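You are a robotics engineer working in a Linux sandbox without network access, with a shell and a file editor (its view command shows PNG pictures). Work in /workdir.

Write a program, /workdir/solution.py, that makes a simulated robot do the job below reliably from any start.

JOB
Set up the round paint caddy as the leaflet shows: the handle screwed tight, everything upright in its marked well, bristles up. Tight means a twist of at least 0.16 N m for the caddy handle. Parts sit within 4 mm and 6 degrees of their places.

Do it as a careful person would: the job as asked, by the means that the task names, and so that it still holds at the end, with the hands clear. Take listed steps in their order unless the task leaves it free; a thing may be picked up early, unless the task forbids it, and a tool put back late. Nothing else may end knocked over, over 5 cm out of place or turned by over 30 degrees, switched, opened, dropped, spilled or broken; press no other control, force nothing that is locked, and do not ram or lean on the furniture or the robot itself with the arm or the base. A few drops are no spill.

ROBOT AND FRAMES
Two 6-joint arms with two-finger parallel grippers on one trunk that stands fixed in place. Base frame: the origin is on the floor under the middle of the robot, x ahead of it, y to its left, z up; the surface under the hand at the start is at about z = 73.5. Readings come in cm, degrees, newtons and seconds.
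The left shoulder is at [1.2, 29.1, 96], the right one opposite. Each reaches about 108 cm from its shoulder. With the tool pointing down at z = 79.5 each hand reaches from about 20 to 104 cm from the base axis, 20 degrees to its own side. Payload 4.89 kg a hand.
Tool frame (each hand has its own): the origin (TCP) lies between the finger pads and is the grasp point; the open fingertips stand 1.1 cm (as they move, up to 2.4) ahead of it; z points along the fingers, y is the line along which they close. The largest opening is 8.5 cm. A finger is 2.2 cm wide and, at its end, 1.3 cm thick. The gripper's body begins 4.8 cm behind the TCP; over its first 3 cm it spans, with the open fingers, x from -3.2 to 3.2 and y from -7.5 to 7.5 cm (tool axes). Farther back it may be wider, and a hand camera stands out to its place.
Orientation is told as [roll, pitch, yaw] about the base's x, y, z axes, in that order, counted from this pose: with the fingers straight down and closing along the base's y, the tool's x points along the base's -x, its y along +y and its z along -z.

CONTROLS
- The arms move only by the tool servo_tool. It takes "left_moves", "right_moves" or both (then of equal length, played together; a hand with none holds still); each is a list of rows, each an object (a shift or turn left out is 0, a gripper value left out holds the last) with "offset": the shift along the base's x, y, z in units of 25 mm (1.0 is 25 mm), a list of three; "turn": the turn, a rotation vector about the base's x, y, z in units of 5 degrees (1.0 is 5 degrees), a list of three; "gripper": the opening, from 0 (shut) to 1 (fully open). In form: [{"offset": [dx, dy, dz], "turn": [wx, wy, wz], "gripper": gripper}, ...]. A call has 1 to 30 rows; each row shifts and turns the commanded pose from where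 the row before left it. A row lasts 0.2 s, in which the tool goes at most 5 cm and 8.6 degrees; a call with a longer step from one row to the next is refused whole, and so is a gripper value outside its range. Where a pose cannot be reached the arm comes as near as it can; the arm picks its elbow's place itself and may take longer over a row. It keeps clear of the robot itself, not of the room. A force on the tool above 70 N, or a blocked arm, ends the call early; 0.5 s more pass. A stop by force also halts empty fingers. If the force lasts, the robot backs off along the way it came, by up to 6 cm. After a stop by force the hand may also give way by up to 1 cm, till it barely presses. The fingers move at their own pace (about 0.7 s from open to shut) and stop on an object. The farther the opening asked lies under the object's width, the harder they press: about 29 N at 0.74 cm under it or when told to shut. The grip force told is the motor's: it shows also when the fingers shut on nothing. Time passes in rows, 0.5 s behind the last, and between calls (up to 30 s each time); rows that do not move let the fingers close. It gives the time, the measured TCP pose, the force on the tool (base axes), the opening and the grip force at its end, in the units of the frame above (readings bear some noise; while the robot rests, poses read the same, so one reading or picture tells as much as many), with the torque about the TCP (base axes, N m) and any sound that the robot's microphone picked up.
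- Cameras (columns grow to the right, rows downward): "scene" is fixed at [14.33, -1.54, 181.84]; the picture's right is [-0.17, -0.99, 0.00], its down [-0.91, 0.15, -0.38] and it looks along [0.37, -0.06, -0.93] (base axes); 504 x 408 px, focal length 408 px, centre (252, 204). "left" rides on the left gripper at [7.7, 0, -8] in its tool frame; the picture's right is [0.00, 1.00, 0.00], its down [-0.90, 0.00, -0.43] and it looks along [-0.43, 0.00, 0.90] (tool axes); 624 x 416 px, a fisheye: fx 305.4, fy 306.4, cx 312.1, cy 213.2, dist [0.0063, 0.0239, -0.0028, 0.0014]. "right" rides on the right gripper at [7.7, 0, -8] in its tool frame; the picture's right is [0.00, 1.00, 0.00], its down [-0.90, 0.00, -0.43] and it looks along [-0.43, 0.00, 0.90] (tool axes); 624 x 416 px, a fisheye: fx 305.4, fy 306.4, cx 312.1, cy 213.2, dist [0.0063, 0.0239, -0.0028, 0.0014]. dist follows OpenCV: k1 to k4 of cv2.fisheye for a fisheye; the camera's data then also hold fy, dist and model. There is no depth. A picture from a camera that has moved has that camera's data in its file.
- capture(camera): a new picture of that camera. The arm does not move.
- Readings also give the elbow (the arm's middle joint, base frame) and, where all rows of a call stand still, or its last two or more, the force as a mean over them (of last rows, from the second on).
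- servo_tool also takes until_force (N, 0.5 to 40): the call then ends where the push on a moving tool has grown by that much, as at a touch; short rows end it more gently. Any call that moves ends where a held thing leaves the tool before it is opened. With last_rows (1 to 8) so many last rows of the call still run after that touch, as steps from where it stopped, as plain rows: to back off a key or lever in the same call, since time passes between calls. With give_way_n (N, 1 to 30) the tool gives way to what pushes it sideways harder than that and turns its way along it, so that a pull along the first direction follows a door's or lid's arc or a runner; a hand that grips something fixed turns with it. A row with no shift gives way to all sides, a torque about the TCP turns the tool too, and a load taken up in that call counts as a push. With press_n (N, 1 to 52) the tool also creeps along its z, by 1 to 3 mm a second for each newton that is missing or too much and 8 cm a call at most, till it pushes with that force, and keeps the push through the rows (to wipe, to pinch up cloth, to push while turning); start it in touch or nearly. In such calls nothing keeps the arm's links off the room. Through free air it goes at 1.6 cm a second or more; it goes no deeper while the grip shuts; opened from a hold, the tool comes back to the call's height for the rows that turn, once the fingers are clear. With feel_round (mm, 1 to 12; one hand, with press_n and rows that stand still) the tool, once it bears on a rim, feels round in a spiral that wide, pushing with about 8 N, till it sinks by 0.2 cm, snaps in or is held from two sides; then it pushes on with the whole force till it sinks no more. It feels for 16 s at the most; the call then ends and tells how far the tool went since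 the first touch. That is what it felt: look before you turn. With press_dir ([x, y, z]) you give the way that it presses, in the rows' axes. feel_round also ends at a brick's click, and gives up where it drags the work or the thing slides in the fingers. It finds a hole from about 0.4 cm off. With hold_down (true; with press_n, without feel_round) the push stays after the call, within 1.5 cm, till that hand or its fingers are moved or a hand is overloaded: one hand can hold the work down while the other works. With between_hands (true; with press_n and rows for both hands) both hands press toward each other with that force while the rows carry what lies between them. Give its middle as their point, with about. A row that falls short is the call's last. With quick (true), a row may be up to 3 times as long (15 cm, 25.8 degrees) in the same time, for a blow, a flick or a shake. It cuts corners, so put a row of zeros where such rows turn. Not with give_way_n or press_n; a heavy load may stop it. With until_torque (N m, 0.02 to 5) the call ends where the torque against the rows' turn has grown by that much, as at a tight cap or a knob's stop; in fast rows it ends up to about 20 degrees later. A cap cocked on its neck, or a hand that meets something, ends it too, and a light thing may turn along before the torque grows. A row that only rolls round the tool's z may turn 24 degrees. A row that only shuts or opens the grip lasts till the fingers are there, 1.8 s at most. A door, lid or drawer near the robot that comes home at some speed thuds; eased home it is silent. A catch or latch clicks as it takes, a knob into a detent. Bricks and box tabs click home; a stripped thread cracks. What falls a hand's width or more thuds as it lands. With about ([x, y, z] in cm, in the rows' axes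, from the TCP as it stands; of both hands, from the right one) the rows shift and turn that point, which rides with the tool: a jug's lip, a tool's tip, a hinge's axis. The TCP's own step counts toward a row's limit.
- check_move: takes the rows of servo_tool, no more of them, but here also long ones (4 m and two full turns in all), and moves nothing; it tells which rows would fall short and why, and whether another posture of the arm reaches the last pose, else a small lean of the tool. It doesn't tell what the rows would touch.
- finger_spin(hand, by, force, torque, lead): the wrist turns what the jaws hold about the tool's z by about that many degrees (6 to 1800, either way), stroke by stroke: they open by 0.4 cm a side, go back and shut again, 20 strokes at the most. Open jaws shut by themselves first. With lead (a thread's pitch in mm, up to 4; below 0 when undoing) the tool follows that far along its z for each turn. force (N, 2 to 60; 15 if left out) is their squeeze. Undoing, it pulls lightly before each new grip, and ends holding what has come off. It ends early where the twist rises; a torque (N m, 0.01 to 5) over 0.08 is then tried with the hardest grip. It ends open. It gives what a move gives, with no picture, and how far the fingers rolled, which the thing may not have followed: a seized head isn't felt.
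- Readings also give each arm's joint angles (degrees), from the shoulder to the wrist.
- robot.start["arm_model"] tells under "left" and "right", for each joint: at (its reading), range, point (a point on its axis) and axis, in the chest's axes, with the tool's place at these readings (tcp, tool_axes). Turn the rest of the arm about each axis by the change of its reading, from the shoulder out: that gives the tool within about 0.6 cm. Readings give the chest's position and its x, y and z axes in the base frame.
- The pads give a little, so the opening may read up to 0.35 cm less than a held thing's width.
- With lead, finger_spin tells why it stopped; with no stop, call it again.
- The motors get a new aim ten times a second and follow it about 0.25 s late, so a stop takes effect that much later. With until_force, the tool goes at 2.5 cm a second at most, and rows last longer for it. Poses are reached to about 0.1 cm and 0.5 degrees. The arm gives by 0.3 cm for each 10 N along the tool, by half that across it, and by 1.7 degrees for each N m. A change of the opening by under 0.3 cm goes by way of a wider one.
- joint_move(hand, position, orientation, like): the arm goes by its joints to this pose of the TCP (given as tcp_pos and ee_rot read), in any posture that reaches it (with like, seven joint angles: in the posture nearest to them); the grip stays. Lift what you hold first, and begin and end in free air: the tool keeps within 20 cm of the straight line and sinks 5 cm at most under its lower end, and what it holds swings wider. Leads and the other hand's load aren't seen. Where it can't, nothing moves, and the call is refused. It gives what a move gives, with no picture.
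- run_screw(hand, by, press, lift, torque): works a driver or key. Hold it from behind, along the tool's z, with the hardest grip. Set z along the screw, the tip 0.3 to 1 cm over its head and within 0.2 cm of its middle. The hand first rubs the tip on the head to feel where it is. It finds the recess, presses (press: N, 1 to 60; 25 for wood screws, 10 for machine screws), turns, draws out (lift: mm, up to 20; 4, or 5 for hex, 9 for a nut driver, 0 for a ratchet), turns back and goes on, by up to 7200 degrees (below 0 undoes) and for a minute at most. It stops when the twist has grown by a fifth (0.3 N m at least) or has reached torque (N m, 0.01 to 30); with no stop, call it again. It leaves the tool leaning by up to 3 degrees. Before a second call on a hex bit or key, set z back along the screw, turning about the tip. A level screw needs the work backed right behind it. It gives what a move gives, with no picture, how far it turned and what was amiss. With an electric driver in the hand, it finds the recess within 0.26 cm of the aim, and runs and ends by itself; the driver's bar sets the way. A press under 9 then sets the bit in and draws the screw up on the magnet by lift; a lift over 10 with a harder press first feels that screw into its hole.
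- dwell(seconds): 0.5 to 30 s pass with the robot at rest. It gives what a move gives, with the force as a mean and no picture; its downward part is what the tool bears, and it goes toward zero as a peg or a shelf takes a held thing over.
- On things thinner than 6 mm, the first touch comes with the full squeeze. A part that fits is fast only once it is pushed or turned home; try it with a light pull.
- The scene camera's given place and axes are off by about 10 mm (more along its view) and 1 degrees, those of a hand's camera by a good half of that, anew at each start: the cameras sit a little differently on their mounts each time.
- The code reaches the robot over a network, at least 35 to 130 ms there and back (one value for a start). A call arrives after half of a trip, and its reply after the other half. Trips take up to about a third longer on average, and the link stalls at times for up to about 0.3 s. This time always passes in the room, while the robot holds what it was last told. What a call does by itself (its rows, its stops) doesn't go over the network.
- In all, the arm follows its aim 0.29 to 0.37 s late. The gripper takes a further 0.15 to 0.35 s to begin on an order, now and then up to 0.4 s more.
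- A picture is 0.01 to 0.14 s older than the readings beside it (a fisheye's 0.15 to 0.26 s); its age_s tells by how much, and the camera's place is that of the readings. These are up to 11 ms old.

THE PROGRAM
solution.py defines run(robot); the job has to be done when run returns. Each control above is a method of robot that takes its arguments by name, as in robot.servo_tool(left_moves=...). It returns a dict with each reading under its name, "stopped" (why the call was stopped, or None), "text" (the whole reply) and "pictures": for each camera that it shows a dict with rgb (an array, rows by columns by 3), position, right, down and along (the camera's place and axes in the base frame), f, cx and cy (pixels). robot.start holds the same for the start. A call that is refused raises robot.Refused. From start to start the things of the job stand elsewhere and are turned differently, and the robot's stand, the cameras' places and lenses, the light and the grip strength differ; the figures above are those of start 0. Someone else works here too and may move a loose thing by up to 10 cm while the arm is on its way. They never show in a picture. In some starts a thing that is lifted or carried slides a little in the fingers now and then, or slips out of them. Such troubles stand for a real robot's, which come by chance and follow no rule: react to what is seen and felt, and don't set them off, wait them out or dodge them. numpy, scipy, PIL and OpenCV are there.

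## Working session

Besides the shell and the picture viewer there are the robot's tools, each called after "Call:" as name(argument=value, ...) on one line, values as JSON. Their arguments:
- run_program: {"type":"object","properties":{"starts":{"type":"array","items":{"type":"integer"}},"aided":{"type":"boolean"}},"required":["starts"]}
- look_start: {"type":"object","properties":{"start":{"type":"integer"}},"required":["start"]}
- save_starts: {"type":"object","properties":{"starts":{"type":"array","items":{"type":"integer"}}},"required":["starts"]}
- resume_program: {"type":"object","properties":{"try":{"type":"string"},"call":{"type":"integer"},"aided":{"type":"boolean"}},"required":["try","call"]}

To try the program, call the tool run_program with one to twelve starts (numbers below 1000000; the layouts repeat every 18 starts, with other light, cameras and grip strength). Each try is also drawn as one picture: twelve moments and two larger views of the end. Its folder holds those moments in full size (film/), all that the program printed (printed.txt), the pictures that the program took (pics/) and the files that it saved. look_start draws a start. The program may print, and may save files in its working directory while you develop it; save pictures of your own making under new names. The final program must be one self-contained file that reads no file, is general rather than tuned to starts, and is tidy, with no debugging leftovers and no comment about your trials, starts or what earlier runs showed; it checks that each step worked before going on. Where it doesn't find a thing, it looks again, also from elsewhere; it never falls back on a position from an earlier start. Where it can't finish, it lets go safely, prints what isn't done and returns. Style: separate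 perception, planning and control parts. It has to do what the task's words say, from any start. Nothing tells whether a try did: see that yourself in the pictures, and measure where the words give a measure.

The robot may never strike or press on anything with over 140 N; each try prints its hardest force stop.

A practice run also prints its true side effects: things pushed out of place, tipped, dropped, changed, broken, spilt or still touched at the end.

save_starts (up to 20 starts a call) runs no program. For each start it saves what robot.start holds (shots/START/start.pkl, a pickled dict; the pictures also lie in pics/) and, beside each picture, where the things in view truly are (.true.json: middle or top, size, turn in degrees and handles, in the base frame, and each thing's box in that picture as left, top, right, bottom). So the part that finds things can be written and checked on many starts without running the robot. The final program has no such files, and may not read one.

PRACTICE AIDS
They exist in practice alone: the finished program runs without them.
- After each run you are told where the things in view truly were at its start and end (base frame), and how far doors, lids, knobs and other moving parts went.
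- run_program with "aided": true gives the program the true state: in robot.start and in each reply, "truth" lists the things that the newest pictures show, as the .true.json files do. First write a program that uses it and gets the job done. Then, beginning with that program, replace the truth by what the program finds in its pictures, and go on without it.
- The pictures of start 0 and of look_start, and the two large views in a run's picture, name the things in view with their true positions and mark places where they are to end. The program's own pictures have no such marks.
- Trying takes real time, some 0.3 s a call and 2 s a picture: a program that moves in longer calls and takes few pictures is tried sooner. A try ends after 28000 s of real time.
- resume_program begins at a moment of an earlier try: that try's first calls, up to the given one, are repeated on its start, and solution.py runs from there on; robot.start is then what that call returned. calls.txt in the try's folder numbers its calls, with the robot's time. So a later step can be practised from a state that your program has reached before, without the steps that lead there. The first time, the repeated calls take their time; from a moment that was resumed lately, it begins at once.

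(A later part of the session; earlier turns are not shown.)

```bash
cd /workdir && cat src/p2a_arm.py
```

```text
# ======================================================================================
# Planning: what the arms reach, and what they would touch
# ======================================================================================

@dataclass
class Posture:
    """An arm with its elbow up: its joints' places, from the shoulder to the wrist."""
    chain: list
    stretch: float                  # from the shoulder to the forearm's end
    roll: float                     # the last joint
    bend: float                     # the last but one, 0 with the tool square to the elbow's axis

    @property
    def strain(self):
        """How awkward the posture is; infinite if the arm cannot take it."""
        if not (26.0 < self.stretch < 81.0 and abs(self.roll) < 166.0 and abs(self.bend) < 68.0):
            return np.inf
        return (0.5 * max(0.0, self.stretch - 76.0) + 0.2 * max(0.0, 34.0 - self.stretch)
                + (self.roll / 130.0) ** 2 + (self.bend / 55.0) ** 2)


def posture(hand, tool):
    side = SIDE[hand]
    base = BASE_AXIS * (1.0, side, 1.0)
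    wrist = tool.place - TOOL_LENGTH * tool.z
    span = max(length((wrist - base)[:2]), WRIST_OFFSET + 0.1)
    ahead = heading(bearing(wrist - base) + side * np.degrees(np.arcsin(WRIST_OFFSET / span)))
    across = cross(Z, ahead)
    link = unit(cross(tool.z, across))
    inward = -side * WRIST_OFFSET * across
    forearm_end = wrist - WRIST_LINK * link - inward
    stretch = float(length(forearm_end - base))
    cosine = (stretch ** 2 + UPPER_ARM ** 2 - FOREARM ** 2) / (2 * stretch * UPPER_ARM)
    elbow = base + UPPER_ARM * turn(-across * np.degrees(np.arccos(np.clip(cosine, -1, 1)))) @ unit(forearm_end - base)
    roll = np.degrees(np.arctan2(cross(link, tool.x) @ tool.z, -link @ tool.x))
    return Posture([base + inward, elbow + inward, elbow, forearm_end, forearm_end + inward, wrist],
                   stretch, float(roll), float(np.degrees(np.arcsin(np.clip(tool.z @ across, -1, 1)))))


LINK_RADII = (6.5, 6.5, 5.0, 5.0, 5.0)


def arm_solids(hand, tool, opening):
    """A whole arm as an obstacle."""
    chain = posture(hand, tool).chain
    links = [rod(a - 5.0 * unit(b - a), b + 5.0 * unit(b - a), r) for a, b, r in zip(chain, chain[1:], LINK_RADII)]
    return links + [solid.moved(tool) for solid in hand_solids(opening)]


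@lru_cache(maxsize=None)
def hand_points(opening):
    return np.vstack([solid.surface(0.7 if index < 8 else 1.5) for index, solid in enumerate(hand_solids(opening))])


def gap(points, obstacles, enough=4.0):
    """The least distance between points and obstacles, counted up to `enough`."""
    bounds = np.reshape([solid.bounds for solid in obstacles], (-1, 2, 3))
    within = (bounds[:, 0] < points.max(axis=0) + enough) & (bounds[:, 1] > points.min(axis=0) - enough)
    least = enough
    for index in np.flatnonzero(within.all(axis=1)):
        low, high = bounds[index]
        near = ((points > low - max(least, 0.0)) & (points < high + max(least, 0.0))).all(axis=1)
        if near.any():
            least = min(least, obstacles[index].distance(points[near]).min())
    return float(least)


def clearance(hand, tools, opening, obstacles, load=None, enough=4.0):
    """The least room that the arm, the hand and its load (points in the tool's frame) have at these poses."""
    local = hand_points(round(opening, 1))
    if load is not None:
        local = np.vstack([local, load])
    least = enough
    for tool in tools:
        chain = np.array(posture(hand, tool).chain[2:])
        spine = (chain[:-1] + np.linspace(0.0, 1.0, 8)[:, None, None] * np.diff(chain, axis=0)).reshape(-1, 3)
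        least = min(least, gap(tool @ local, obstacles, least), gap(spine, obstacles, least + 6.0) - 6.0)
        if least < 0.0:
            break
    return least


def sweep(hand, start, end, shares=None):
    """Poses on the straight way between two, with the wrist rolling the way that its joint allows."""
    swing = turn_vector(turn_onto(start.z, end.z))
    twist = turn_vector(start.axes.T @ turn(-swing) @ end.axes)[2]
    wanted = posture(hand, start).roll - posture(hand, end).roll
    twist = wanted + wrapped(twist - wanted)
    if shares is None:
        steps = max(length(end.place - start.place) / 2.5, np.hypot(length(swing), twist) / 12.0)
        shares = np.linspace(0.0, 1.0, int(steps) + 2)[1:]
    return [Pose(start.place + s * (end.place - start.place), turn(swing * s) @ start.axes @ turn(Z * twist * s))
            for s in shares]


def strain(hand, *tools):
    return max(posture(hand, tool).strain for tool in tools)


def camera_pose(place, yaw, dip):
    """The tool pose that puts the hand's camera at a place, looking `dip` degrees under the horizon."""
    axes = tool_axes(yaw, 64.5 - dip)
    return Pose(np.array(place) - axes @ CAMERA_IN_TOOL.place, axes)


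def parked(hand):
    return Pose((48.0, SIDE[hand] * 52.0, 107.0), FINGERS_DOWN)


@lru_cache(maxsize=None)
def parked_arm(hand):
    return arm_solids(hand, parked(hand), FULL_OPENING)


ROUTE_ROOM = 1.8


def route(hand, start, goal, opening, obstacles, avoid=(), load=None):
    """The corners of a low, clear way that leads up, across and down, or None if there is none.
    What is to be avoided counts only on the way across."""
    def clear(corners, solids, room):
        tools = [tool for a, b in zip(corners, corners[1:]) for tool in sweep(hand, a, b)]
        return (strain(hand, *tools) < np.inf
                and all(clearance(hand, [tool], opening, solids, load, room + 0.01) > room for tool in tools[::-1]))

    def way_up(end, room, height):
        for back in (0.0 * X, -5.0 * X, -6.0 * end.z, -10.0 * X, -12.0 * end.z, -16.0 * X):
            aside = end.shifted(back)
            top = aside.at_height(max(height, aside.place[2]))
            for corners in ([end, top], [end, aside, top])[:1 + back.any()]:
                if clear([top, top], across, ROUTE_ROOM) and clear(corners, obstacles, room):
                    return corners
        return None

    across = [*obstacles, *avoid]
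    rooms = [clearance(hand, [end], opening, obstacles, load, 1.1) * 0.9 - 0.02 for end in (start, goal)]
    ways = []
    for height in np.arange(min(start.place[2], goal.place[2]), 122.0, 2.5):
        if ways and height > min(ways)[0]:
            break
        up, down = (way_up(end, room, height) for end, room in zip((start, goal), rooms))
        if up and down and clear([up[-1], down[-1]], across, ROUTE_ROOM):
            detour = sum(length((way[-1].place - way[0].place)[:2]) + len(way) - 2 for way in (up, down))
            ways.append((height + detour, height, up[1:] + down[::-1]))
    return min(ways)[2] if ways else None


def vantages(hand, target, sights, distance, obstacles):
    """Tool poses from which the hand's camera looks at a target, for those of the sights (yaw and dip)
    that the arm can take and that nothing blocks."""
    for yaw, dip in sights:
        back = Z * np.sin(np.radians(dip)) - heading(yaw) * np.cos(np.radians(dip))
        tool = camera_pose(target + distance * back, yaw, dip)
        if strain(hand, tool) < 4.0 and clearance(hand, [tool], FULL_OPENING, obstacles) > 2.5:
            if gap(target + back * np.arange(7.0, distance)[:, None], obstacles) > 0.3:
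                yield tool
```

```bash
cd /workdir && cat src/p2b_plans.py
```

```text
# ======================================================================================
# Planning: grasps and transfers
# ======================================================================================

STANDOFF = 7.0                      # from where the fingers come in, and to where they go back
HOVER = 2.2                         # of a part over its well or the stud
GRIP_HEIGHTS = {                    # where on a part the fingers may take it, the best first
    "handle": (10.4, 9.8), "beaker": (5.7, 4.3), "pot": (5.8, 4.5), "jar": (5.7, 4.7),
    "glitter": (7.3, 6.3), "metallic": (7.3, 6.3),
    "wide chip brush": (12.9,), "narrow chip brush": (12.9,), "round brush": (12.9,),
}
AWKWARD = 6.0                       # a hold that costs more is worth a detour
GIVING_HEIGHTS = (6.0, 4.7, 7.2)         # on a brush's handle, to pass it to the other hand


@dataclass
class Hold:
    """A hand at a part."""
    hand: str
    part: Part
    pose: Pose                      # the part's
    tool: Pose
    cost: float = 0.0

    @cached_property
    def held(self):
        """The part's pose in the tool's frame once the pads have centred and squared it."""
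        loose = self.tool.inverse() @ self.pose
        height = -loose.place @ loose.z
        axis = unit(loose.z * (1.0, 0.0, 1.0))
        wide = loose.y
        if self.part.flat:
            wide = max((Y, -Y, cross(axis, Y), -cross(axis, Y)), key=lambda side: side @ loose.y)
        return Pose((loose @ (Z * height)) * (1.0, 0.0, 1.0) - height * axis, axes_from(axis, wide))

    @cached_property
    def width(self):
        """The part's width between the pads."""
        pads = self.held.inverse() @ np.array([(x, 0.0, z) for x in (-0.8, 0.8) for z in (-1.4, 1.8)])
        heights = np.linspace(pads[:, 2].min(), pads[:, 2].max(), 12)
        on_flats = self.part.flat and abs(self.held.y[1]) < 0.7
        return 2.0 * float((self.part.half_depth if on_flats else self.part.half_width)(heights).max())

    @property
    def opening(self):
        """The opening with which the fingers come and go."""
        return self.width + (0.9 if self.part.is_brush else 1.6)

    @property
    def load(self):
        """Points of the part's surface in the tool's frame."""
        return self.held @ surface_of(self.part)

    def at(self, pose):
        """The same grasp with the part in another pose."""
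        return Hold(self.hand, self.part, pose, pose @ self.held.inverse())


@lru_cache(maxsize=None)
def surface_of(part):
    return np.vstack([solid.surface(0.7) for solid in part.solids()])


def grasp(hand, part, pose, height, lean, spin):
    """A hold whose fingers meet the part's axis at a height and lean away from it, drawn back as far as it
    takes to keep the fingertips off the table, or None if they would then miss the part."""
    hold = Hold(hand, part, pose, pose @ Pose(Z * height, tool_axes(spin, lean)))
    tool, reach = hold.tool, fingertip_reach(hold.width)
    tips = np.array(list(product((-1.1, 1.1), np.array([-0.5, 0.5]) * hold.opening + (-1.3, 1.3), [reach])))
    back = max((TABLE_Z + 0.02 - (tool @ tips)[:, 2].min()) / max(-tool.z[2], 0.1), 0.0)
    if part.is_brush and lean > 50.0:
        back = max(back, reach - 0.75)
    if back > reach - 0.2:
        return None
    return Hold(hand, part, pose, tool.drawn_back(back), 1.2 / (reach - back) + lean / 40.0 * upright(pose))


def lifted(scene, hold):
    """The tool's pose with the part just free of what it rests on or in."""
    foot = hold.pose.place
    if length((foot - scene.caddy.place)[:2]) > CADDY_RADIUS or hold.pose.z[2] < 0.8:
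        return hold.tool.drawn_back(0.8 / max(-hold.tool.z[2], 0.4))
    return hold.tool.shifted(Z * (CADDY_TOP + STUD_HEIGHT * (hold.part is HANDLE) + HOVER - foot[2]))


def best_hold(scene, holds, limit=np.inf):
    """The hold that suits the arm best and has most room for the fingers' way and the part's, or None."""
    def effort(hold):
        return hold.cost + strain(hold.hand, hold.tool, hold.tool.drawn_back(STANDOFF), lifted(scene, hold))

    best = None
    for cost, hold in sorted(((effort(hold), hold) for hold in holds if hold), key=lambda pair: pair[0]):
        if cost >= limit:
            break
        hand, tool = hold.hand, hold.tool
        things = scene.things([hold.part]) + scene.supports()[:1] + parked_arm(OTHER[hand])
        way_in = [tool.drawn_back(back) for back in np.linspace(0.0, STANDOFF, 5)]
        room = clearance(hand, way_in, hold.opening, things, enough=1.4)
        if room > 0.25:
            room = clearance(hand, sweep(hand, tool, lifted(scene, hold)), hold.width, things, enough=room)
        cost += 1.3 / max(room, 0.01) - 1.3 / 1.4
        if room > 0.25 and cost < limit and all(clearance(hand, [tool], opening, scene.supports(), enough=1.0) > 0.0
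                                                for opening in (hold.width, hold.opening)):
            best, limit = Hold(hand, hold.part, hold.pose, tool, cost), cost
    return best


def pick_options(scene, part, hand, heights, leans):
    """For each height and lean, the best hold on a part where it is."""
    pose, others = scene.loose[part], scene.parts([part])
    spins = [spin for spin in range(0, 360, 2 if part.is_brush else 15) if not part.flat or (spin + 14) % 90 <= 28]
    for (rank, height), lean in product(enumerate(heights), leans):
        holds = [grasp(hand, part, pose, height, lean, spin) for spin in spins
                 if (pose.axes @ tool_axes(spin, lean))[2, 2] < -0.3]
        for hold in filter(None, holds):
            hold.cost += 1.5 * rank + 1.5 * (1.0 + hold.tool.z[2]) + 4.0 * abs(hold.tool.y[2])
            eye = hold.tool.drawn_back(STANDOFF) @ CAMERA_IN_TOOL.place
            hold.cost += 1.5 - gap(np.linspace(eye, pose @ (Z * part.height / 2), 16)[:-2], others, 1.5)
        hold = best_hold(scene, holds)
        if hold:
            yield hold


def placement(scene, hold, pose, limit=np.inf):
    """The best way to bring a part, held like this, into a pose."""
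    return best_hold(scene, [hold.at(pose.spun(spin)) for spin in range(0, 360, 180 if hold.part.flat else 15)], limit)


def seating(scene, hold, limit=np.inf):
    if hold.part is HANDLE and angle_between(hold.held.z, -Z) > 3.0:
        return None                 # it is screwed in about the fingers' direction
    return placement(scene, hold, scene.caddy @ seat_of(hold.part), limit)


def can_carry(scene, start, end):
    hand, part = start.hand, start.part
    obstacles = scene.things([part]) + scene.supports()
    return bool(route(hand, lifted(scene, start), lifted(scene, end), start.width, obstacles, load=start.load))


def plan_direct(scene, part, limit):
    """The hold with which one hand can take a part and seat it, or None."""
    plans = []
    for leans in ((0, 15, 30), (45, 60)):
        for hand in HANDS:
            for pick in pick_options(scene, part, hand, GRIP_HEIGHTS[part.kind], leans):
                place = seating(scene, pick, min([cost + 3.0 for cost, _, _ in plans] + [limit]) - pick.cost)
                if place:
                    plans.append((pick.cost + place.cost, pick, place))
        for _, pick, place in sorted(plans, key=lambda plan: plan[0]):
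            if can_carry(scene, pick, place):
                return pick
    return None


def taking_holds(scene, part, hand):
    """The holds on a brush's head with which a hand can seat it, the best first."""
    seat, holds = scene.caddy @ seat_of(part), []
    for lean in (0, 10, 20, 30, 40, 50):
        hold = seating(scene, grasp(hand, part, seat, GRIP_HEIGHTS[part.kind][0], lean, 90))
        if hold:
            hold.cost += lean / 40.0
            holds.append(hold)
    return sorted(holds, key=lambda hold: hold.cost)


def plan_meeting(scene, giving):
    """Where a brush, held like this, can be passed to the other hand, low over bare table.
    Gives the two holds there, or None."""
    part, giver, taker = giving.part, giving.hand, OTHER[giving.hand]
    obstacles = scene.things([part]) + scene.supports()
    gives = []
    for ahead, aside, height, swing, slope, spin in product(
            (10.0, 17.0), (20.0, 27.0), (88.0, 94.0), (-30, 0, 30, 60), (35, 55), range(0, 360, 30)):
        middle = np.array([scene.corner.place[0] + ahead, scene.caddy.place[1] + SIDE[giver] * aside, height])
        axis = heading(SIDE[taker] * (90 + swing)) * np.cos(np.radians(slope)) + Z * np.sin(np.radians(slope))
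        give = giving.at(Pose(middle - axis * part.height / 2, axes_from(axis, X)).spun(spin))
        if give.tool.z[2] < -0.3:
            give.cost = strain(giver, give.tool) + (height + ahead / 2) / 10.0
            gives += [give] * bool(give.cost < np.inf)
    for taking in taking_holds(scene, part, taker)[:3]:
        crosswise = 0.0 if part.flat else bearing(giving.held.axes[1]) - bearing(taking.held.axes[1]) + 90.0
        pairs = [(give, taking.at(give.pose.spun(crosswise + half))) for give in gives for half in (0.0, 180.0)]
        for give, take in sorted(pairs, key=lambda pair: pair[0].cost + strain(taker, pair[1].tool))[:40]:
            ways = [[hold.tool.drawn_back(back) for back in (0.0, 4.0, STANDOFF + 2.0)] for hold in (give, take)]
            if (strain(giver, *ways[0]) + strain(taker, *ways[1]) < np.inf
                    and clearance(giver, ways[0], give.opening, obstacles, give.load) > 2.5
                    and clearance(taker, ways[1], take.opening, obstacles) > 2.5
                    and clearance(taker, ways[1], take.opening, arm_solids(giver, give.tool, give.opening)) > 1.0):
                return give, take
    return None


def plan_passing(scene, part, limit):
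    """The hold with which one hand can take a brush to pass it to the other, or None."""
    picks = []
    for hand in HANDS:
        for taking in taking_holds(scene, part, OTHER[hand])[:1]:
            if taking.cost < limit:
                picks += [(pick.cost + taking.cost, pick) for pick in pick_options(scene, part, hand, GIVING_HEIGHTS, [90])]
    for _, pick in sorted(picks, key=lambda option: option[0])[:4]:
        meeting = plan_meeting(scene, pick)
        if meeting and can_carry(scene, pick, meeting[0]):
            return pick
    return None


def plan_pick(scene, part, limit=AWKWARD):
    """The hold with which to begin, if the part can be seated without being set down on the way."""
    return (plan_passing if part.is_brush else plan_direct)(scene, part, limit)


def resting_poses(scene, part):
    """Poses for a part on bare table, those with most room and nearest to the caddy's front first."""
    others = scene.things([part]) + scene.supports()[:1] + scene.rails
    spots = scene.corner @ level_grid((7.0, -100.0), (27.0, -10.0), 3.0, 0.0).reshape(-1, 3)
    room = np.min([solid.distance(spots + Z) for solid in others], axis=0)
    chosen = []
    for spot in spots[np.argsort(length(spots - scene.caddy.place + 10.0 * X) - 3.0 * np.minimum(room, 11.0))]:
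        if len(chosen) < 8 and all(length(spot - other) > 7.0 for other in chosen):
            chosen.append(spot)
            poses = [Pose(spot)] if not part.is_brush else [
                Pose(spot + Z * BRUSH_HALF_THICK - axis * part.height / 2, axes_from(axis, cross(axis, Z)))
                for axis in (-Y, Y)]
            yield from (pose for pose in poses if gap(pose @ surface_of(part), others) > 2.5)


def setting_down(scene, hold, pose):
    """The best way to leave a held part in a resting pose; a brush may have to be let go with its head raised."""
    if not hold.part.is_brush:
        return placement(scene, hold, pose)
    holds = []
    for slope, spin in product((0.0, 15.0, 30.0), range(0, 360, 30 if hold.part.flat else 6)):
        if hold.part.flat and spin % 180 == 90:
            continue                # on its edge it might stay standing
        laid = hold.at(Pose(pose.place, turn(cross(pose.z, Z) * slope) @ pose.axes).spun(spin))
        lowest = (laid.tool @ np.vstack([hold.load, hand_points(round(hold.opening, 1))]))[:, 2].min()
        laid = hold.at(laid.pose.shifted(Z * (TABLE_Z + 0.1 - lowest)))
        laid.cost = 3.0 * ((laid.pose @ (Z * hold.part.height / 2))[2] - TABLE_Z) + 4.0 * abs(laid.tool.y[2])
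        holds.append(laid)
    return best_hold(scene, holds)


def plan_relay(scene, part):
    """A hold with which a part can be taken, and a pose on the table from which it can be seated, or None."""
    heights = GIVING_HEIGHTS[:2] + GRIP_HEIGHTS[part.kind] if part.is_brush else GRIP_HEIGHTS[part.kind]
    picks = [pick for hand in HANDS for pick in pick_options(scene, part, hand, heights, range(0, 91, 15))]
    for pose in resting_poses(scene, part):
        for pick in sorted(picks, key=lambda pick: pick.cost)[:12]:
            place = setting_down(scene, pick, pose)
            if place and can_carry(scene, pick, place):
                if plan_pick(scene.supposing(part, pose), part):
                    return pick, pose
                break
    return None


def plan_transfer(scene, part):
    """The next move of a part: the hold that takes it, and the pose to leave it in, or None for its seat."""
    pick = plan_pick(scene, part)
    transfer = (pick, None) if pick else plan_relay(scene, part) or (plan_pick(scene, part, 100.0), None)
    if not transfer[0]:
        raise Trouble(f"no hand can take the {part.name} where it is")
    return transfer


def plan_showing(scene, hold):
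    """Where to hold a part so that the other hand sees it from the side. Gives the two tool poses."""
    hand, watcher = hold.hand, OTHER[hold.hand]
    obstacles = scene.things([hold.part]) + scene.supports() + [scene.headroom()]
    across = -90.0 * SIDE[watcher]
    for aside, swing, half in product((20.0, 8.0, -4.0), (0.0, -25.0, 25.0), (0.0, 180.0)):
        foot = (scene.corner.place[0] + 9.0, scene.caddy.place[1] + SIDE[hand] * aside, TABLE_Z + TALLEST_VESSEL + 3.0)
        shown = hold.at(Pose(foot).spun(across + swing + half - bearing(hold.held.axes[1])))
        if strain(hand, shown.tool) < 2.5 and clearance(hand, [shown.tool], hold.width, obstacles, hold.load) > 2.0:
            sights = product((across + swing, across + swing - 25.0, across + swing + 25.0), (25.0, 40.0))
            others = obstacles + arm_solids(hand, shown.tool, hold.width)
            for tool in vantages(watcher, shown.pose @ (Z * 3.0), sights, 24.0, others):
                return shown.tool, tool
    raise Trouble(f"the {hold.part.name} cannot be shown to the other hand")
```

```bash
cd /workdir && cat src/p3a_robot.py src/p3b_skills.py
```

```text
# ======================================================================================
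# Control: moves and readings
# ======================================================================================

ROW_SHIFT, ROW_TURN, MOST_ROWS = 2.5, 5.0, 30


class Arm:
    """One arm. It keeps count of the commanded pose, from which the robot counts each row."""

    def __init__(self, body, hand):
        self.body, self.hand = body, hand
        self.mount = np.zeros(6)
        self.aim = self.tool
        self.hold = None            # on the part that it carries
        self.imprint = None         # how its own camera saw that part when the hold was last known

    def reading(self, name):
        return np.array(self.body.state[f"{self.hand}_{name}"], float)

    @property
    def tool(self):
        angles = Rotation.from_euler("xyz", self.reading("ee_rot"), degrees=True)
        return Pose(self.reading("tcp_pos"), angles.as_matrix() @ FINGERS_DOWN)

    @property
    def opening(self):
        return float(self.reading("opening"))

    def carried(self):
        """The part in the fingers, as solids in the room."""
        return [solid.moved(self.tool @ self.hold.held) for solid in self.hold.part.solids()] if self.hold else []

    def play(self, rows, **options):
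        """Plays rows. Gives the reason if the robot stopped early."""
        stopped = None
        while rows and not stopped:
            stopped = self.body.call("servo_tool", **{f"{self.hand}_moves": rows[:MOST_ROWS]}, **options)
            rows = rows[MOST_ROWS:]
        if not stopped and length(self.tool.place - self.aim.place) > 1.2:
            stopped = "the arm fell short"
        if stopped or not same_pose(self.tool, self.aim, 0.25):
            self.aim = self.tool
        return stopped

    def rows_to(self, goal, stride):
        """Rows for a straight way that begins and ends gently; `stride` is the longest row."""
        way = [self.aim] + sweep(self.hand, self.aim, goal)
        turned = sum(length(turn_vector(b.axes @ a.axes.T)) for a, b in zip(way, way[1:]))
        count = max(length(goal.place - self.aim.place) / stride, turned / min(7.5, 3.0 * stride))
        speeds = np.ones(1) if count < 0.5 else np.r_[0.4, np.ones(int(np.ceil(count - 0.8))), 0.4]
        rows = []
        for pose in sweep(self.hand, self.aim, goal, np.cumsum(speeds) / speeds.sum()):
            rows.append({"offset": ((pose.place - self.aim.place) / ROW_SHIFT).tolist(),
                         "turn": (turn_vector(pose.axes @ self.aim.axes.T) / ROW_TURN).tolist()})
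            self.aim = pose
        return rows

    def move(self, *goals, stride=4.0, opening=None, **options):
        """Goes through the goals, pausing at each corner. Gives the reason if the robot stopped early."""
        rows = [row for goal in goals for row in self.rows_to(goal, stride) + [{}]][:-1]
        if opening is not None:
            rows[0]["gripper"] = opening / FULL_OPENING
        return self.play(rows, **options)

    def settle(self, goal, point=(0.0, 0.0, 0.0)):
        """Moves to a goal in free air and corrects until a point that rides with the tool is in its place."""
        for _ in range(4):
            if length(self.tool @ point - goal @ point) < 0.07 and angle_between(self.tool.x, goal.x) < 0.8:
                self.aim = goal
                return
            self.aim = self.tool
            self.move(goal, stride=1.5)

    def grip(self, opening):
        self.play([{"gripper": float(np.clip(opening / FULL_OPENING, 0.0, 1.0))}])

    def screw(self, angle, torque):
        """Screws what is between the fingers in or, with an angle below 0, out, until the twist rises to the torque.
        Gives whether it did, and how far the fingers rolled."""
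        rolled = 0.0
        for _ in range(6):
            by = float(np.copysign(min(abs(angle) - rolled, 1800.0), angle))
            self.body.call("finger_spin", hand=self.hand, by=by, force=20.0, torque=torque, lead=float(np.sign(angle)))
            self.aim, rolled = self.tool, rolled + abs(self.body.state["fingers rolled"])
            tight = "rose to the torque" in self.body.state["text"]
            if tight or rolled > abs(angle) - 30.0:
                break
        return tight, rolled

    def look(self):
        self.body.call("dwell", seconds=0.5)
        picture = self.body.robot.capture(camera=self.hand)["pictures"][self.hand]
        other = self.body.arms[OTHER[self.hand]]
        other_hand = [solid.moved(other.tool) for solid in hand_solids(other.opening)]
        return View(picture, self.hand, self.tool, self.opening, self.mount, other_hand)


class Body:
    """The robot with its latest readings."""

    def __init__(self, robot):
        self.robot, self.state = robot, robot.start
        self.arms = {hand: Arm(self, hand) for hand in HANDS}

    def call(self, control, **arguments):
        try:
            self.state = getattr(self.robot, control)(**arguments)
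        except self.robot.Refused as refusal:
            for arm in self.arms.values():
                arm.aim = arm.tool
            raise Trouble(f"{control} was refused: {refusal}") from refusal
        return self.state["stopped"]


# ======================================================================================
# Control: skills
# ======================================================================================

SCREWING_TORQUE = 0.22              # N m; tight is 0.16
THREAD_TURN = 1450.0                # from where the handle's thread takes until it is home
NUDGES = [np.zeros(3)] + [heading(angle) * size for size, angles in (
    (0.0, [0]), (0.17, [0, 180, 90, 270]), (0.3, [45, 225, 135, 315])) for angle in angles]


class Worker:
    """Moves the arms among the things of a scene, and keeps the scene up to date."""

    def __init__(self, body, scene):
        self.arms, self.scene = body.arms, scene
        self.table_colours = {}
        self.lost_at = {}           # part: the place at which it was lost

    def other(self, arm):
        return self.arms[OTHER[arm.hand]]

    # ---- looking

    def balance(self, view):
        scene = self.scene
        blockers = scene.blockers() + view.other_hand + self.arms[view.hand].carried()
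        colour = table_colour(view, table_points(scene.corner, scene.caddy, 1.5), blockers)
        if colour is not None:
            self.table_colours[view.hand] = colour
        if view.hand in self.table_colours:
            view.balance(self.table_colours[view.hand])
        return view

    def look(self, arm):
        return self.balance(arm.look())

    def look_around(self, target, count, distance=30.0):
        """Pictures of a place from several sides, taken with the free hand that is nearer to it."""
        views = []
        for hand in sorted(HANDS, key=lambda hand: -SIDE[hand] * target[1]):
            arm = self.arms[hand]
            if not arm.hold and len(views) < count:
                self.park(self.other(arm))
                sights = [(yaw, dip) for dip in (62, 80, 45) for yaw in (0, 50, -50, 95, -95)]
                for tool in vantages(hand, target, sights, distance, self.obstacles(arm)):
                    if len(views) < count and self.way(arm, tool, FULL_OPENING):
                        self.travel(arm, tool, FULL_OPENING)
                        views.append(self.look(arm))
        return views

    # ---- moving

    def obstacles(self, arm):
        other = self.other(arm)
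        return (self.scene.things() + self.scene.supports() + arm_solids(other.hand, other.tool, other.opening)
                + other.carried())

    def way(self, arm, goal, opening):
        """The corners of a clear way to the goal, or None."""
        avoid = [] if arm.hold and not self.scene.missing else [self.scene.headroom()]
        terms = (opening, self.obstacles(arm), avoid, arm.hold.load if arm.hold else None)
        way = route(arm.hand, arm.aim, goal, *terms)
        for stop in (Pose((52.0, SIDE[arm.hand] * 25.0, 110.0), FINGERS_DOWN), parked(arm.hand)):
            if not way:
                legs = route(arm.hand, arm.aim, stop, *terms), route(arm.hand, stop, goal, *terms)
                way = legs[0] + legs[1] if all(legs) else None
        return way

    def travel(self, arm, goal, opening=None):
        way = self.way(arm, goal, arm.opening if opening is None else opening)
        if not way:
            raise Trouble(f"the {arm.hand} hand has no clear way")
        corners = [b for a, b in zip([arm.aim] + way, way) if not same_pose(a, b)]
        self.go(arm, *(corners or [goal]), stride=2.5 if arm.hold else 4.0, opening=opening)

    def go(self, arm, *goals, **options):
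        stopped = arm.move(*goals, **options)
        self.check_load(arm)
        if stopped:
            raise Trouble(f"the {arm.hand} hand was stopped: {stopped}")

    def park(self, arm):
        if not arm.hold and not same_pose(arm.aim, parked(arm.hand), 1.0):
            self.travel(arm, parked(arm.hand))

    # ---- holding

    def check_load(self, arm):
        if arm.hold and arm.opening < 0.3:
            part, pose = arm.hold.part, arm.tool @ arm.hold.held
            arm.hold = None
            self.lose(part, pose @ (Z * part.height / 2))
            raise Trouble(f"the {part.name} slipped out of the fingers")

    def lose(self, part, place):
        self.scene.forget(part)
        self.scene.missing.add(part)
        self.lost_at[part] = place

    def close_on(self, arm, hold):
        """Comes in along the fingers and shuts them on a part. It backs out if they meet anything else."""
        standoff = hold.tool.drawn_back(STANDOFF)
        arm.settle(standoff)
        arm.move(hold.tool.drawn_back(0.8), stride=0.5, until_force=4.0)
        if length(arm.tool.place - hold.tool.place) < 1.1:
            arm.settle(hold.tool.drawn_back(0.8))
            arm.move(hold.tool, stride=0.2, until_force=4.0)
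        if length(arm.tool.place - hold.tool.place) < 0.35:
            arm.grip(0.0)
            if max(0.3, hold.width - 0.6) < arm.opening < hold.width + 0.4:
                arm.hold = Hold(arm.hand, hold.part, hold.pose, arm.tool)
                return
            arm.grip(hold.opening)
        arm.move(standoff, stride=1.5)
        raise Trouble(f"the fingers did not get hold of the {hold.part.name}")

    def release(self, arm, hold):
        """Lets go of a part and backs away from it."""
        arm.grip(hold.opening)
        arm.hold = None
        self.go(arm, arm.aim.drawn_back(STANDOFF), stride=1.5)

    def imprint(self, arm, view):
        return Imprint(view, arm.hold.load, self.scene.blockers() + view.other_hand)

    def has_slid(self, arm, view):
        return arm.imprint.differs(self.imprint(arm, view))

    def measure_load(self, arm, side_view):
        """Finds anew how a part sits in the fingers, from the hand's own picture and one from the side."""
        hold, view = arm.hold, self.look(arm)
        held, share = locate_held([view, side_view], hold.part, view.tool, hold.held, self.scene.blockers())
        if share < 0.35:
            raise Trouble(f"the {hold.part.name} cannot be made out in the fingers")
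        arm.hold = Hold(arm.hand, hold.part, view.tool @ held, view.tool)
        arm.imprint = self.imprint(arm, view)

    def show_load(self, arm):
        """Lets the other hand look at the load from the side."""
        other = self.other(arm)
        shown, watching = plan_showing(self.scene, arm.hold)
        self.travel(arm, shown)
        self.travel(other, watching, FULL_OPENING)
        self.measure_load(arm, self.look(other))
        self.park(other)

    # ---- the steps of a transfer

    def pick(self, plan):
        arm, part, scene = self.arms[plan.hand], plan.part, self.scene
        self.park(self.other(arm))
        self.travel(arm, plan.tool.drawn_back(STANDOFF), plan.opening)
        recheck(scene, [self.look(arm)], part)
        if part in scene.missing:
            raise Trouble(f"the {part.name} is no longer where it was")
        pose = scene.loose[part]
        hold = Hold(arm.hand, part, pose, pose @ plan.pose.inverse() @ plan.tool)
        if not best_hold(scene, [hold]):
            raise Trouble(f"there is no room for the fingers at the {part.name}")
        self.close_on(arm, hold)
        scene.forget(part)
        arm.imprint = self.imprint(arm, self.look(arm))
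        self.go(arm, lifted(scene, hold), stride=0.6)

    def pass_over(self, giver):
        """Passes a brush to the other hand. Gives that arm."""
        taker, meeting = self.other(giver), plan_meeting(self.scene, giver.hold)
        if not meeting:
            raise Trouble(f"the {giver.hold.part.name} cannot be passed to the other hand")
        give, take = meeting
        self.travel(giver, give.tool)
        self.travel(taker, take.tool.drawn_back(STANDOFF), take.opening)
        self.measure_load(giver, self.look(taker))
        pose = giver.tool @ giver.hold.held
        self.close_on(taker, Hold(taker.hand, take.part, pose, pose @ give.pose.inverse() @ take.tool))
        giver.grip(4.5)
        giver.hold = None
        self.go(giver, giver.aim.drawn_back(STANDOFF + 1.5), stride=1.5)
        self.check_load(taker)
        self.measure_load(taker, self.look(giver))
        self.park(giver)
        return taker

    def set_down(self, arm, pose):
        part, place = arm.hold.part, setting_down(self.scene, arm.hold, pose)
        if not place:
            raise Trouble(f"the {part.name} cannot be set down there")
        self.travel(arm, place.tool.shifted(Z * HOVER))
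        if not part.is_brush and self.has_slid(arm, self.look(arm)):
            self.show_load(arm)
            return self.set_down(arm, pose)
        arm.move(place.tool.shifted(-0.2 * Z), stride=0.15, until_force=3.0)
        self.check_load(arm)
        self.scene.note(part, pose)
        self.release(arm, place)
        recheck(self.scene, [self.look(arm)], part)

    def hover_over_seat(self, arm):
        """Brings the load over its seat, and makes sure of where both are. Gives the hold at the seat."""
        scene = self.scene
        for _ in range(5):
            place = seating(scene, arm.hold)
            if not place:
                break
            self.travel(arm, lifted(scene, place))
            view = self.look(arm)
            before = scene.caddy
            if not track_caddy(scene, view, arm.carried()):
                self.find_caddy()
            elif self.has_slid(arm, view):
                self.show_load(arm)
            else:
                return arm.hold.at(scene.caddy @ before.inverse() @ place.pose)
        raise Trouble(f"the {arm.hold.part.name} cannot be brought over its place")

    def find_caddy(self):
        if not relocate_caddy(self.scene, self.look_around(self.scene.caddy.place, 3, 36.0)):
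            raise Trouble("the caddy cannot be found again")
        for arm in self.arms.values():
            self.park(arm)

    def lower(self, arm, seat, depth):
        """Lowers the load gently through the last `depth` to the tool pose `seat`. Gives how far above it it ends."""
        arm.settle(seat.shifted(Z * (depth + 0.5)), arm.hold.held.place)
        rows = arm.rows_to(seat.shifted(Z * (depth - 0.6)), 0.1) + arm.rows_to(seat, 0.25 if depth > 2.0 else 0.1)
        stopped, left = arm.play(rows, until_force=3.0), depth
        while stopped and 0.25 < (arm.tool.place - seat.place)[2] < left - 0.35:
            left = (arm.tool.place - seat.place)[2]
            stopped = arm.move(arm.aim.at_height(seat.place[2]), stride=0.15, until_force=4.0)
        self.check_load(arm)
        return (arm.tool.place - seat.place)[2]

    def insert(self, arm):
        """Lowers the load into its well or onto the stud. Where it bears on the rim or gives way in the fingers,
        it is lifted and tried anew."""
        part = arm.hold.part
        depth, enough = (STUD_HEIGHT, 0.85) if part is HANDLE else (WELL_DEPTH, 1.2)
        for attempt, nudge in enumerate(NUDGES):
            if attempt == 2:
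                self.show_load(arm)
            place = self.hover_over_seat(arm)
            above = self.lower(arm, place.tool.shifted(nudge @ place.pose.axes.T), depth)
            if above < enough and not self.has_slid(arm, self.look(arm)):
                return place
            self.go(arm, lifted(self.scene, place), stride=1.0)
        raise Trouble(f"the {part.name} does not go into its place")

    def screw_in(self, arm):
        """Screws the handle tight. If it binds before it can be home, it is unscrewed and taken off."""
        hold, place = arm.hold, self.insert(arm)
        arm.hold = None
        tight, rolled = arm.screw(3.0 * THREAD_TURN, SCREWING_TORQUE)
        if tight and rolled < THREAD_TURN / 3.0:
            arm.screw(-rolled - 360.0, 2.0 * SCREWING_TORQUE)
            arm.grip(0.0)
            arm.hold = hold
            self.go(arm, arm.aim.shifted(Z * (STUD_HEIGHT + HOVER)), stride=0.4, until_force=8.0)
            raise Trouble("the handle binds on its thread")
        self.scene.note_seated(HANDLE)
        self.go(arm, Pose(arm.aim.place, place.tool.axes).drawn_back(STANDOFF), stride=2.0)
        if not tight:
            self.lose(HANDLE, self.scene.caddy.place)
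            raise Trouble("the handle does not get tight")

    def seat(self, arm):
        """Puts the load in its well, lets go, and looks whether it sits there."""
        part, place = arm.hold.part, self.insert(arm)
        self.scene.note_seated(part)
        self.release(arm, place)
        if not sits_well(self.scene, [self.look(arm)], part):
            self.scene.doubt(part)

    def put_away(self, arm):
        """Leaves the load on bare table."""
        for pose in resting_poses(self.scene, arm.hold.part):
            if arm.hold and setting_down(self.scene, arm.hold, pose):
                try:
                    self.set_down(arm, pose)
                except Trouble as trouble:
                    print(f"Setting down: {trouble}.")
```

```bash
cd /workdir && cat src/p4_job.py dev.py off.py
```

```text
# ======================================================================================
# The job
# ======================================================================================

OVERVIEWS = (((-4, 27, 36), 0, 84), ((-24, 20, 32), 0, 58), ((-22, 42, 34), 0, 62))
CLOSE_UPS = (((-11, 0, 20), 0, 60), ((-8, -10, 24), 60, 58), ((-8, 10, 24), -60, 58))


def survey_poses(hand, caddy, sights):
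    """Tool poses for sights that are given for the left camera: its place from the caddy, its yaw and its dip."""
    mirror = np.array([1.0, SIDE[hand], 1.0])
    for offset, yaw, dip in sights:
        tool = camera_pose(caddy.place + offset * mirror, yaw * SIDE[hand], dip)
        inward = unit((BASE_AXIS * mirror - tool.place) * (1.0, 1.0, 0.0)) * np.sign(posture(hand, tool).stretch - 50.0)
        nearer = (tool.shifted(inward * distance) for distance in np.arange(0.0, 20.0, 2.0))
        yield from [tool for tool in nearer if strain(hand, tool) < np.inf][:1]


def first_look(body):
    """Finds the caddy and the table from above the things. Gives the scene and the pictures."""
    for arm in body.arms.values():
        arm.move(arm.aim.at_height(max(arm.aim.place[2], 107.0)), parked(arm.hand), opening=FULL_OPENING)
    arm, views = body.arms["left"], []
    for place in ((52, 8, 114), (52, -14, 114), (46, 26, 116), (58, -2, 120)):
        arm.move(camera_pose(place, 0, 68))
        views.append(arm.look())
        caddy, match = spot_caddy(views[-1:], (42, -35), (98, 35))
        if match > 0.5:
            for tool in survey_poses("left", caddy, OVERVIEWS):
                arm.move(tool)
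                views.append(arm.look())
            corner, contrast = find_corner(views, caddy)
            if contrast > 0.08:
                return Scene(corner, caddy), views
    raise Trouble("the caddy and the table's edges cannot be made out")


def survey(body):
    """Looks at the table with both hands, calibrates their cameras on the caddy and finds the parts."""
    scene, views = first_look(body)
    worker = Worker(body, scene)
    for count, (hand, sights) in enumerate((("left", CLOSE_UPS), ("right", OVERVIEWS[::-1] + CLOSE_UPS)), 1):
        arm = worker.arms[hand]
        worker.park(worker.other(arm))
        for tool in survey_poses(hand, scene.caddy, sights):
            if worker.way(arm, tool, FULL_OPENING):
                worker.travel(arm, tool)
                views.append(arm.look())
        scene.caddy, share = fit_caddy(views, scene.caddy, calibrate=HANDS[:count], reaches=(20, 14, 8, 5, 3, 2))
    if share < 0.6:
        raise Trouble("the caddy does not look the same in all pictures")
    scene.corner = find_corner([view for view in views if view.hand == "left"], scene.caddy)[0]
    views = [worker.balance(view) for view in views]
    find_missing(scene, views)
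    recheck(scene, views)
    scene.note_rest()
    return worker


def seek(worker, part):
    """Looks for a missing part around where it was last, then over the whole table."""
    scene = worker.scene
    places = [scene.corner @ (16.0, y, 3.0) for y in (-60.0, -88.0, -32.0, -108.0, -12.0)]
    last = scene.loose[part] @ (Z * part.height / 2) if part in scene.loose else worker.lost_at.get(part)
    if last is not None:
        near = np.r_[last[:2], TABLE_Z + 3.0]
        places = [near] + sorted(places, key=lambda place: length(place - near))
    for place, distance in [(place, 30.0) for place in places] + [(place, 24.0) for place in places[:2]]:
        views = worker.look_around(place, 4, distance)
        if part is not HANDLE and sits_well(scene, views, part):
            return scene.note_seated(part)
        recheck(scene, views)
        find_missing(scene, views, place)
        if part not in scene.missing:
            return None
    raise DeadEnd(f"the {part.name} cannot be found")


def transfer(worker, part):
    """Takes a part, and seats it or sets it down where it can be taken better."""
    pick, resting = plan_transfer(worker.scene, part)
    worker.pick(pick)
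    arm = worker.arms[pick.hand]
    if resting:
        worker.set_down(arm, resting)
    elif part is HANDLE:
        worker.screw_in(arm)
    else:
        worker.seat(worker.pass_over(arm) if part.is_brush else arm)


def install(worker, part):
    """Brings one part to its place, whatever happens to it on the way."""
    for _ in range(16):
        if part in worker.scene.seated:
            return
        try:
            (seek if part in worker.scene.missing else transfer)(worker, part)
        except DeadEnd:
            raise
        except Trouble as trouble:
            print(f"Trying again: {trouble}.")
            empty_hands(worker)
    raise DeadEnd(f"the {part.name} could not be put in its place")


def empty_hands(worker):
    for arm in worker.arms.values():
        if arm.hold:
            worker.park(worker.other(arm))
            worker.put_away(arm)


def misplaced(worker):
    """Looks the caddy over from several sides. Gives the parts that do not sit in their wells."""
    scene = worker.scene
    views = worker.look_around(scene.caddy.place + 3.0 * Z, 5, 32.0)
    return [part for part in PARTS[1:] if not sits_well(scene, views, part)]


def run(robot):
    body, worker = Body(robot), None
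    try:
        worker = survey(body)
        scene = worker.scene
        for _ in range(3):
            for part in PARTS:
                install(worker, part)
            for part in misplaced(worker):
                scene.doubt(part)
            if not scene.missing:
                break
    except Trouble as trouble:
        print(f"Giving up: {trouble}.")
    if worker:
        try:
            empty_hands(worker)
            for arm in body.arms.values():
                worker.park(arm)
        except Trouble as trouble:
            print(f"The hands could not be parked: {trouble}.")
    undone = [part.name for part in PARTS if not worker or part not in worker.scene.seated]
    print(f"Not done: {', '.join(undone)}." if undone else "The caddy is set up.")


import resource, pickle, sys, time, traceback
np.set_printoptions(precision=2, suppress=True, linewidth=200)
LOG = open('log.txt', 'w'); VIEWS = []; STATE = {'n': 0}
def log(*a):
    print(f"[{STATE['n']}]", *a, file=LOG); LOG.flush()
def pk(p): return None if p is None else (p.place, p.axes)
def truth_of(part):
    return next((t for t in STATE.get('truth', []) if all(w in t['name'] for w in part.name.split())), None)
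def tr(part):
    t = truth_of(part); return '' if not t else f"TRUE {t['centre']} tilt {t['tilt']} yaw {t['yaw']}"
def rd(arm):
    return f"{arm.hand[0]} {arm.tool.place} {arm.reading('ee_rot')} F{arm.reading('wrist_force')} o{arm.opening}"
def wrap(owner, name, after=None, before=None):
    f = getattr(owner, name) if not isinstance(owner, dict) else owner[name]
    def g(*a, **k):
        if before: before(*a, **k)
        r = f(*a, **k)
        if after: after(r, *a, **k)
        return r
    owner.__setitem__(name, g) if isinstance(owner, dict) else setattr(owner, name, g)
G = globals()
def _call(r, body, control, **k):
    STATE['n'] += 1; STATE['body'] = body
    if body.state['clock'] > 1900: raise SystemError('too long')
    if 'truth' in body.state: STATE['truth'] = body.state['truth']
    snd = [l for l in body.state['text'].split('\n') if 'sound' in l.lower() or 'hear' in l.lower()]
    if r or snd or control == 'finger_spin':
        hand = k.get('hand') or ('left' if 'left_moves' in k else 'right')
        log('  stop', control, str(r)[:70], snd, rd(body.arms[hand]), {q: body.state[q] for q in body.state if 'roll' in q} if control == 'finger_spin' else '')
wrap(Body, 'call', _call)
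def dump(): pickle.dump(dict(mounts={h: a.mount for h, a in STATE['body'].arms.items()}, views=VIEWS), open('log.pkl', 'wb'))
def _look(view, arm):
    STATE['n'] += 1; w = STATE.get('worker'); sc = w and w.scene
    view.index = len(VIEWS); VIEWS.append(dict(tag=sys._getframe(3).f_code.co_name, n=STATE['n'], hand=view.hand, tool=pk(view.tool), opening=view.opening, gain=view.gain, truth=STATE.get('truth'),
        picture=dict(position=view.nominal.place, right=view.nominal.x, down=view.nominal.y, along=view.nominal.z, f=view.focal[0], fy=view.focal[1], cx=view.centre[0], cy=view.centre[1], dist=view.distortion),
        holds={h: (a.hold.part.name, pk(a.hold.held), pk(a.tool)) for h, a in arm.body.arms.items() if a.hold}, other=(pk(arm.body.arms[OTHER[arm.hand]].tool), arm.body.arms[OTHER[arm.hand]].opening),
        scene=sc and dict(corner=pk(sc.corner), caddy=pk(sc.caddy), rails=[(pk(r.pose), r.half) for r in sc.rails], loose={p.name: pk(q) for p, q in sc.loose.items()}, seated=[p.name for p in sc.seated], missing=[p.name for p in sc.missing])))
    dump()
wrap(View, 'balance', lambda r, v, c: hasattr(v, 'index') and VIEWS[v.index].update(gain=v.gain))
wrap(Arm, 'look', _look)
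wrap(Worker, '__init__', lambda r, w, *a: STATE.update(worker=w))
def ix(views): return 'v' + ','.join(str(v.index) for v in views)
def mid(part, pose): return pose @ (Z * part.height / 2)
wrap(G, 'plan_transfer', lambda r, sc, p: log('PLAN', p.name, r[0].hand, 'lean %.0f cost %.1f' % (angle_between(r[0].held.z, -Z), r[0].cost), 'relay %s' % r[1].place if r[1] else '', 't', STATE['body'].state['clock'], 'cpu %.0f mem %d' % (time.process_time(), resource.getrusage(0).ru_maxrss / 1000), time.strftime('%H:%M')))
def _recheck(r, sc, views, wanted=None):
    log(' recheck', ix(views), 'missing', [p.name for p in sc.missing], *(() if not wanted else (mid(wanted, sc.loose[wanted]), 'moved', sc.loose[wanted].place - STATE['was'], STATE['q'][wanted], tr(wanted))))
wrap(G, 'recheck', _recheck, lambda sc, views, wanted=None: STATE.update(was=wanted and sc.loose[wanted].place))
wrap(G, 'borne_out', lambda r, views, part, pose, share, bl: STATE.setdefault('q', {}).update({part: 'sh %.2f pr %.2f' % (share, presence(views, part, pose, bl))}))
wrap(G, 'find_missing', lambda r, sc, views, near=None: log(' find_missing', ix(views), 'missing', [p.name for p in sc.missing], {p.name: (mid(p, sc.loose[p]).round(1).tolist(), round(sc.loose[p].z[2], 2)) for p in STATE['miss'] if p not in sc.missing and len(STATE['miss']) < 12}), lambda sc, *a: STATE.update(miss=set(sc.missing)))
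wrap(G, 'fit_caddy', lambda r, views, caddy, *a, **k: (r[1] < 0.9 or len(views) > 1 or length(r[0].place - caddy.place) > 0.15) and log(' caddy', ix(views), r[0].place[:2], '%.2f' % bearing(r[0].x), 'share %.2f' % r[1]))
def _held(r, views, part, tool, held, slack, blockers=None):
    log('  held', ix(views), slack if blockers is not None else 'LOCATE', 'foot', r[0].place, 'd', r[0].place - held.place, 'swing %.1f' % turn_vector(turn_onto(held.z, r[0].z))[1], 'share %.2f' % r[1], 'mid', mid(part, tool @ held), mid(part, tool @ r[0]), tr(part))
wrap(Imprint, 'differs', lambda r, *a: r and log('  SLID'))
wrap(G, 'locate_held', _held)
wrap(G, 'seat_fit', lambda r, sc, views, p: log(' seat', p.name, ix(views), r and (r.place - sc.pose_of(p).place, 'lean %.1f' % angle_between(r.z, Z)), STATE['q'][p], mid(p, sc.pose_of(p)), tr(p)))
wrap(Worker, 'lower', lambda r, w, arm, seat, depth: log(' lower left %.2f' % r, 'err', arm.tool @ arm.hold.held.place - seat @ arm.hold.held.place, rd(arm)))
wrap(Worker, 'close_on', lambda r, w, arm, hold: log(' grip', rd(arm), 'width %.2f' % hold.width, 'err', hold.tool.inverse() @ arm.tool.place))
for _n in ('show_load', 'put_away', 'screw_in', 'find_caddy', 'pass_over', 'set_down'):
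    wrap(Worker, _n, None, lambda *a, _n=_n: log(_n.upper()))
_print = print
def print(*a, **k):
    _print(*a, **k)
    if 'file' not in k: log('>>>', *a)
_run = run
def run(robot):
    try: _run(robot)
    except BaseException: log(traceback.format_exc()); raise
    finally:
        log('END t', STATE['body'].state['clock'], 'cpu %.0f' % time.process_time())
        dump()
"""offline helpers"""
import glob,pickle,lay,vz,sys
src=''.join(open(f).read() for f in sorted(glob.glob('/workdir/src/p[0-2]*.py')))
exec(compile(src,'src','exec'))
np.set_printoptions(precision=2, suppress=True, linewidth=160)
def load(run):
    d=pickle.load(open(run+'/log.pkl','rb')); V=[]
    for v in d['views']:
        m=d['mounts'][v['hand']] if 'mounts' in d else v['mount']
        w=View(v['picture'],v['hand'],Pose(*v['tool']),v['opening'],m); w.tag=v['tag']; w.gain=v['gain']; w.extra=v.get('extra'); V.append(w)
    d['V']=V; d['start']=int(run.split('start')[1].strip('/')); d['T']=lay.things(d['start']%18)
    if 'caddy' in d: d['caddy']=Pose(*d['caddy'])
    return d
def true_pose(T,part):
    t=next(t for k,t in T.items() if all(w in k for w in part.name.split()))
    if part.is_brush:
        a=heading(t['yaw']-90); return Pose(np.array(t['centre'])-8.4*a,axes_from(a,np.cross(a,Z)))
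    return Pose(t['centre'][:2]+[TABLE_Z])
def crop(view,c,size,res=0.05,up=Z):
    cam=view.camera().place; n=unit(cam-c); u=unit(np.cross(up,n)); w=np.cross(u,n)
    a,b=np.meshgrid(np.arange(-size[0]/2,size[0]/2,res),np.arange(-size[1]/2,size[1]/2,res))
    m=view.project(c+a[...,None]*u+b[...,None]*w).astype(np.float32)
    return cv2.remap(view.rgb.astype(np.uint8),m[...,0],m[...,1],cv2.INTER_CUBIC)
SURV=sorted(glob.glob('/workdir/runs/010_*'))+['/workdir/runs/009_start1']
def prep(d):
    d['corner'],d['contrast']=find_corner([v for v in d['V'][:7]],d['caddy'])
    pts=table_points(d['corner'],d['caddy'],1.5); bl=[rod(d['caddy'].place,d['caddy'].place-4.4*Z,13.2)]
    for v in d['V']:
        c=table_colour(v,pts,bl)
        last=c if c is not None else last; v.balance(last)
    d['P']={p:true_pose(d['T'],p) for p in PARTS}
    return d
def blockers_of(d,but=None):
    return [rod(d['caddy'].place,d['caddy'].place-4.4*Z,13.2)]+[s.moved(P) for p,P in d['P'].items() if p is not but for s in p.solids()]
CORN={}
def true_scene(L):
    T=lay.things(L); c=T['round paint caddy']; caddy=caddy_pose(*c['centre'][:2],c['yaw'])
    corner=Pose(pickle.load(open('/workdir/corners.pkl','rb'))[L])
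    sc=Scene(corner,caddy)
    for p in PARTS: sc.note(p,true_pose(T,p))
    sc.note_rest(); return sc
BYNAME={p.name:p for p in PARTS}
class Run:
    """runs >= 012: R=Run('runs/012_start0'); R.view(i), R.scene(i), R.file(i), R.hold(i,hand)"""
    def __init__(s,run):
        s.d=pickle.load(open(run+'/log.pkl','rb')); s.F=[f for f in sorted(glob.glob(run+'/pics/*.png'),key=lambda f:int(f.split('/')[-1].split('_')[0])) if '/000_' not in f]; s.V=s.d['views']
    def file(s,i): return s.F[i]
    def view(s,i):
        v=s.V[i]; pic=dict(v['picture'],rgb=cv2.imread(s.F[i])[...,::-1].copy()); o=Pose(*v['other'][0])
        w=View(pic,v['hand'],Pose(*v['tool']),v['opening'],s.d['mounts'][v['hand']],[q.moved(o) for q in hand_solids(v['other'][1])]); w.gain=v['gain']; w.index=i; return w
    def scene(s,i):
        e=s.V[i]['scene']; sc=Scene(Pose(*e['corner']),Pose(*e['caddy'])); sc.loose={BYNAME[k]:Pose(*q) for k,q in e['loose'].items()}
        sc.seated={BYNAME[k] for k in e['seated']}; sc.missing={BYNAME[k] for k in e['missing']}; sc.rails=[Solid(Pose(*a),b) for a,b in e['rails']]; return sc
    def hold(s,i,hand):
        n,h,t=s.V[i]['holds'][hand]; t=Pose(*t); return Hold(hand,BYNAME[n],t@Pose(*h),t)
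```

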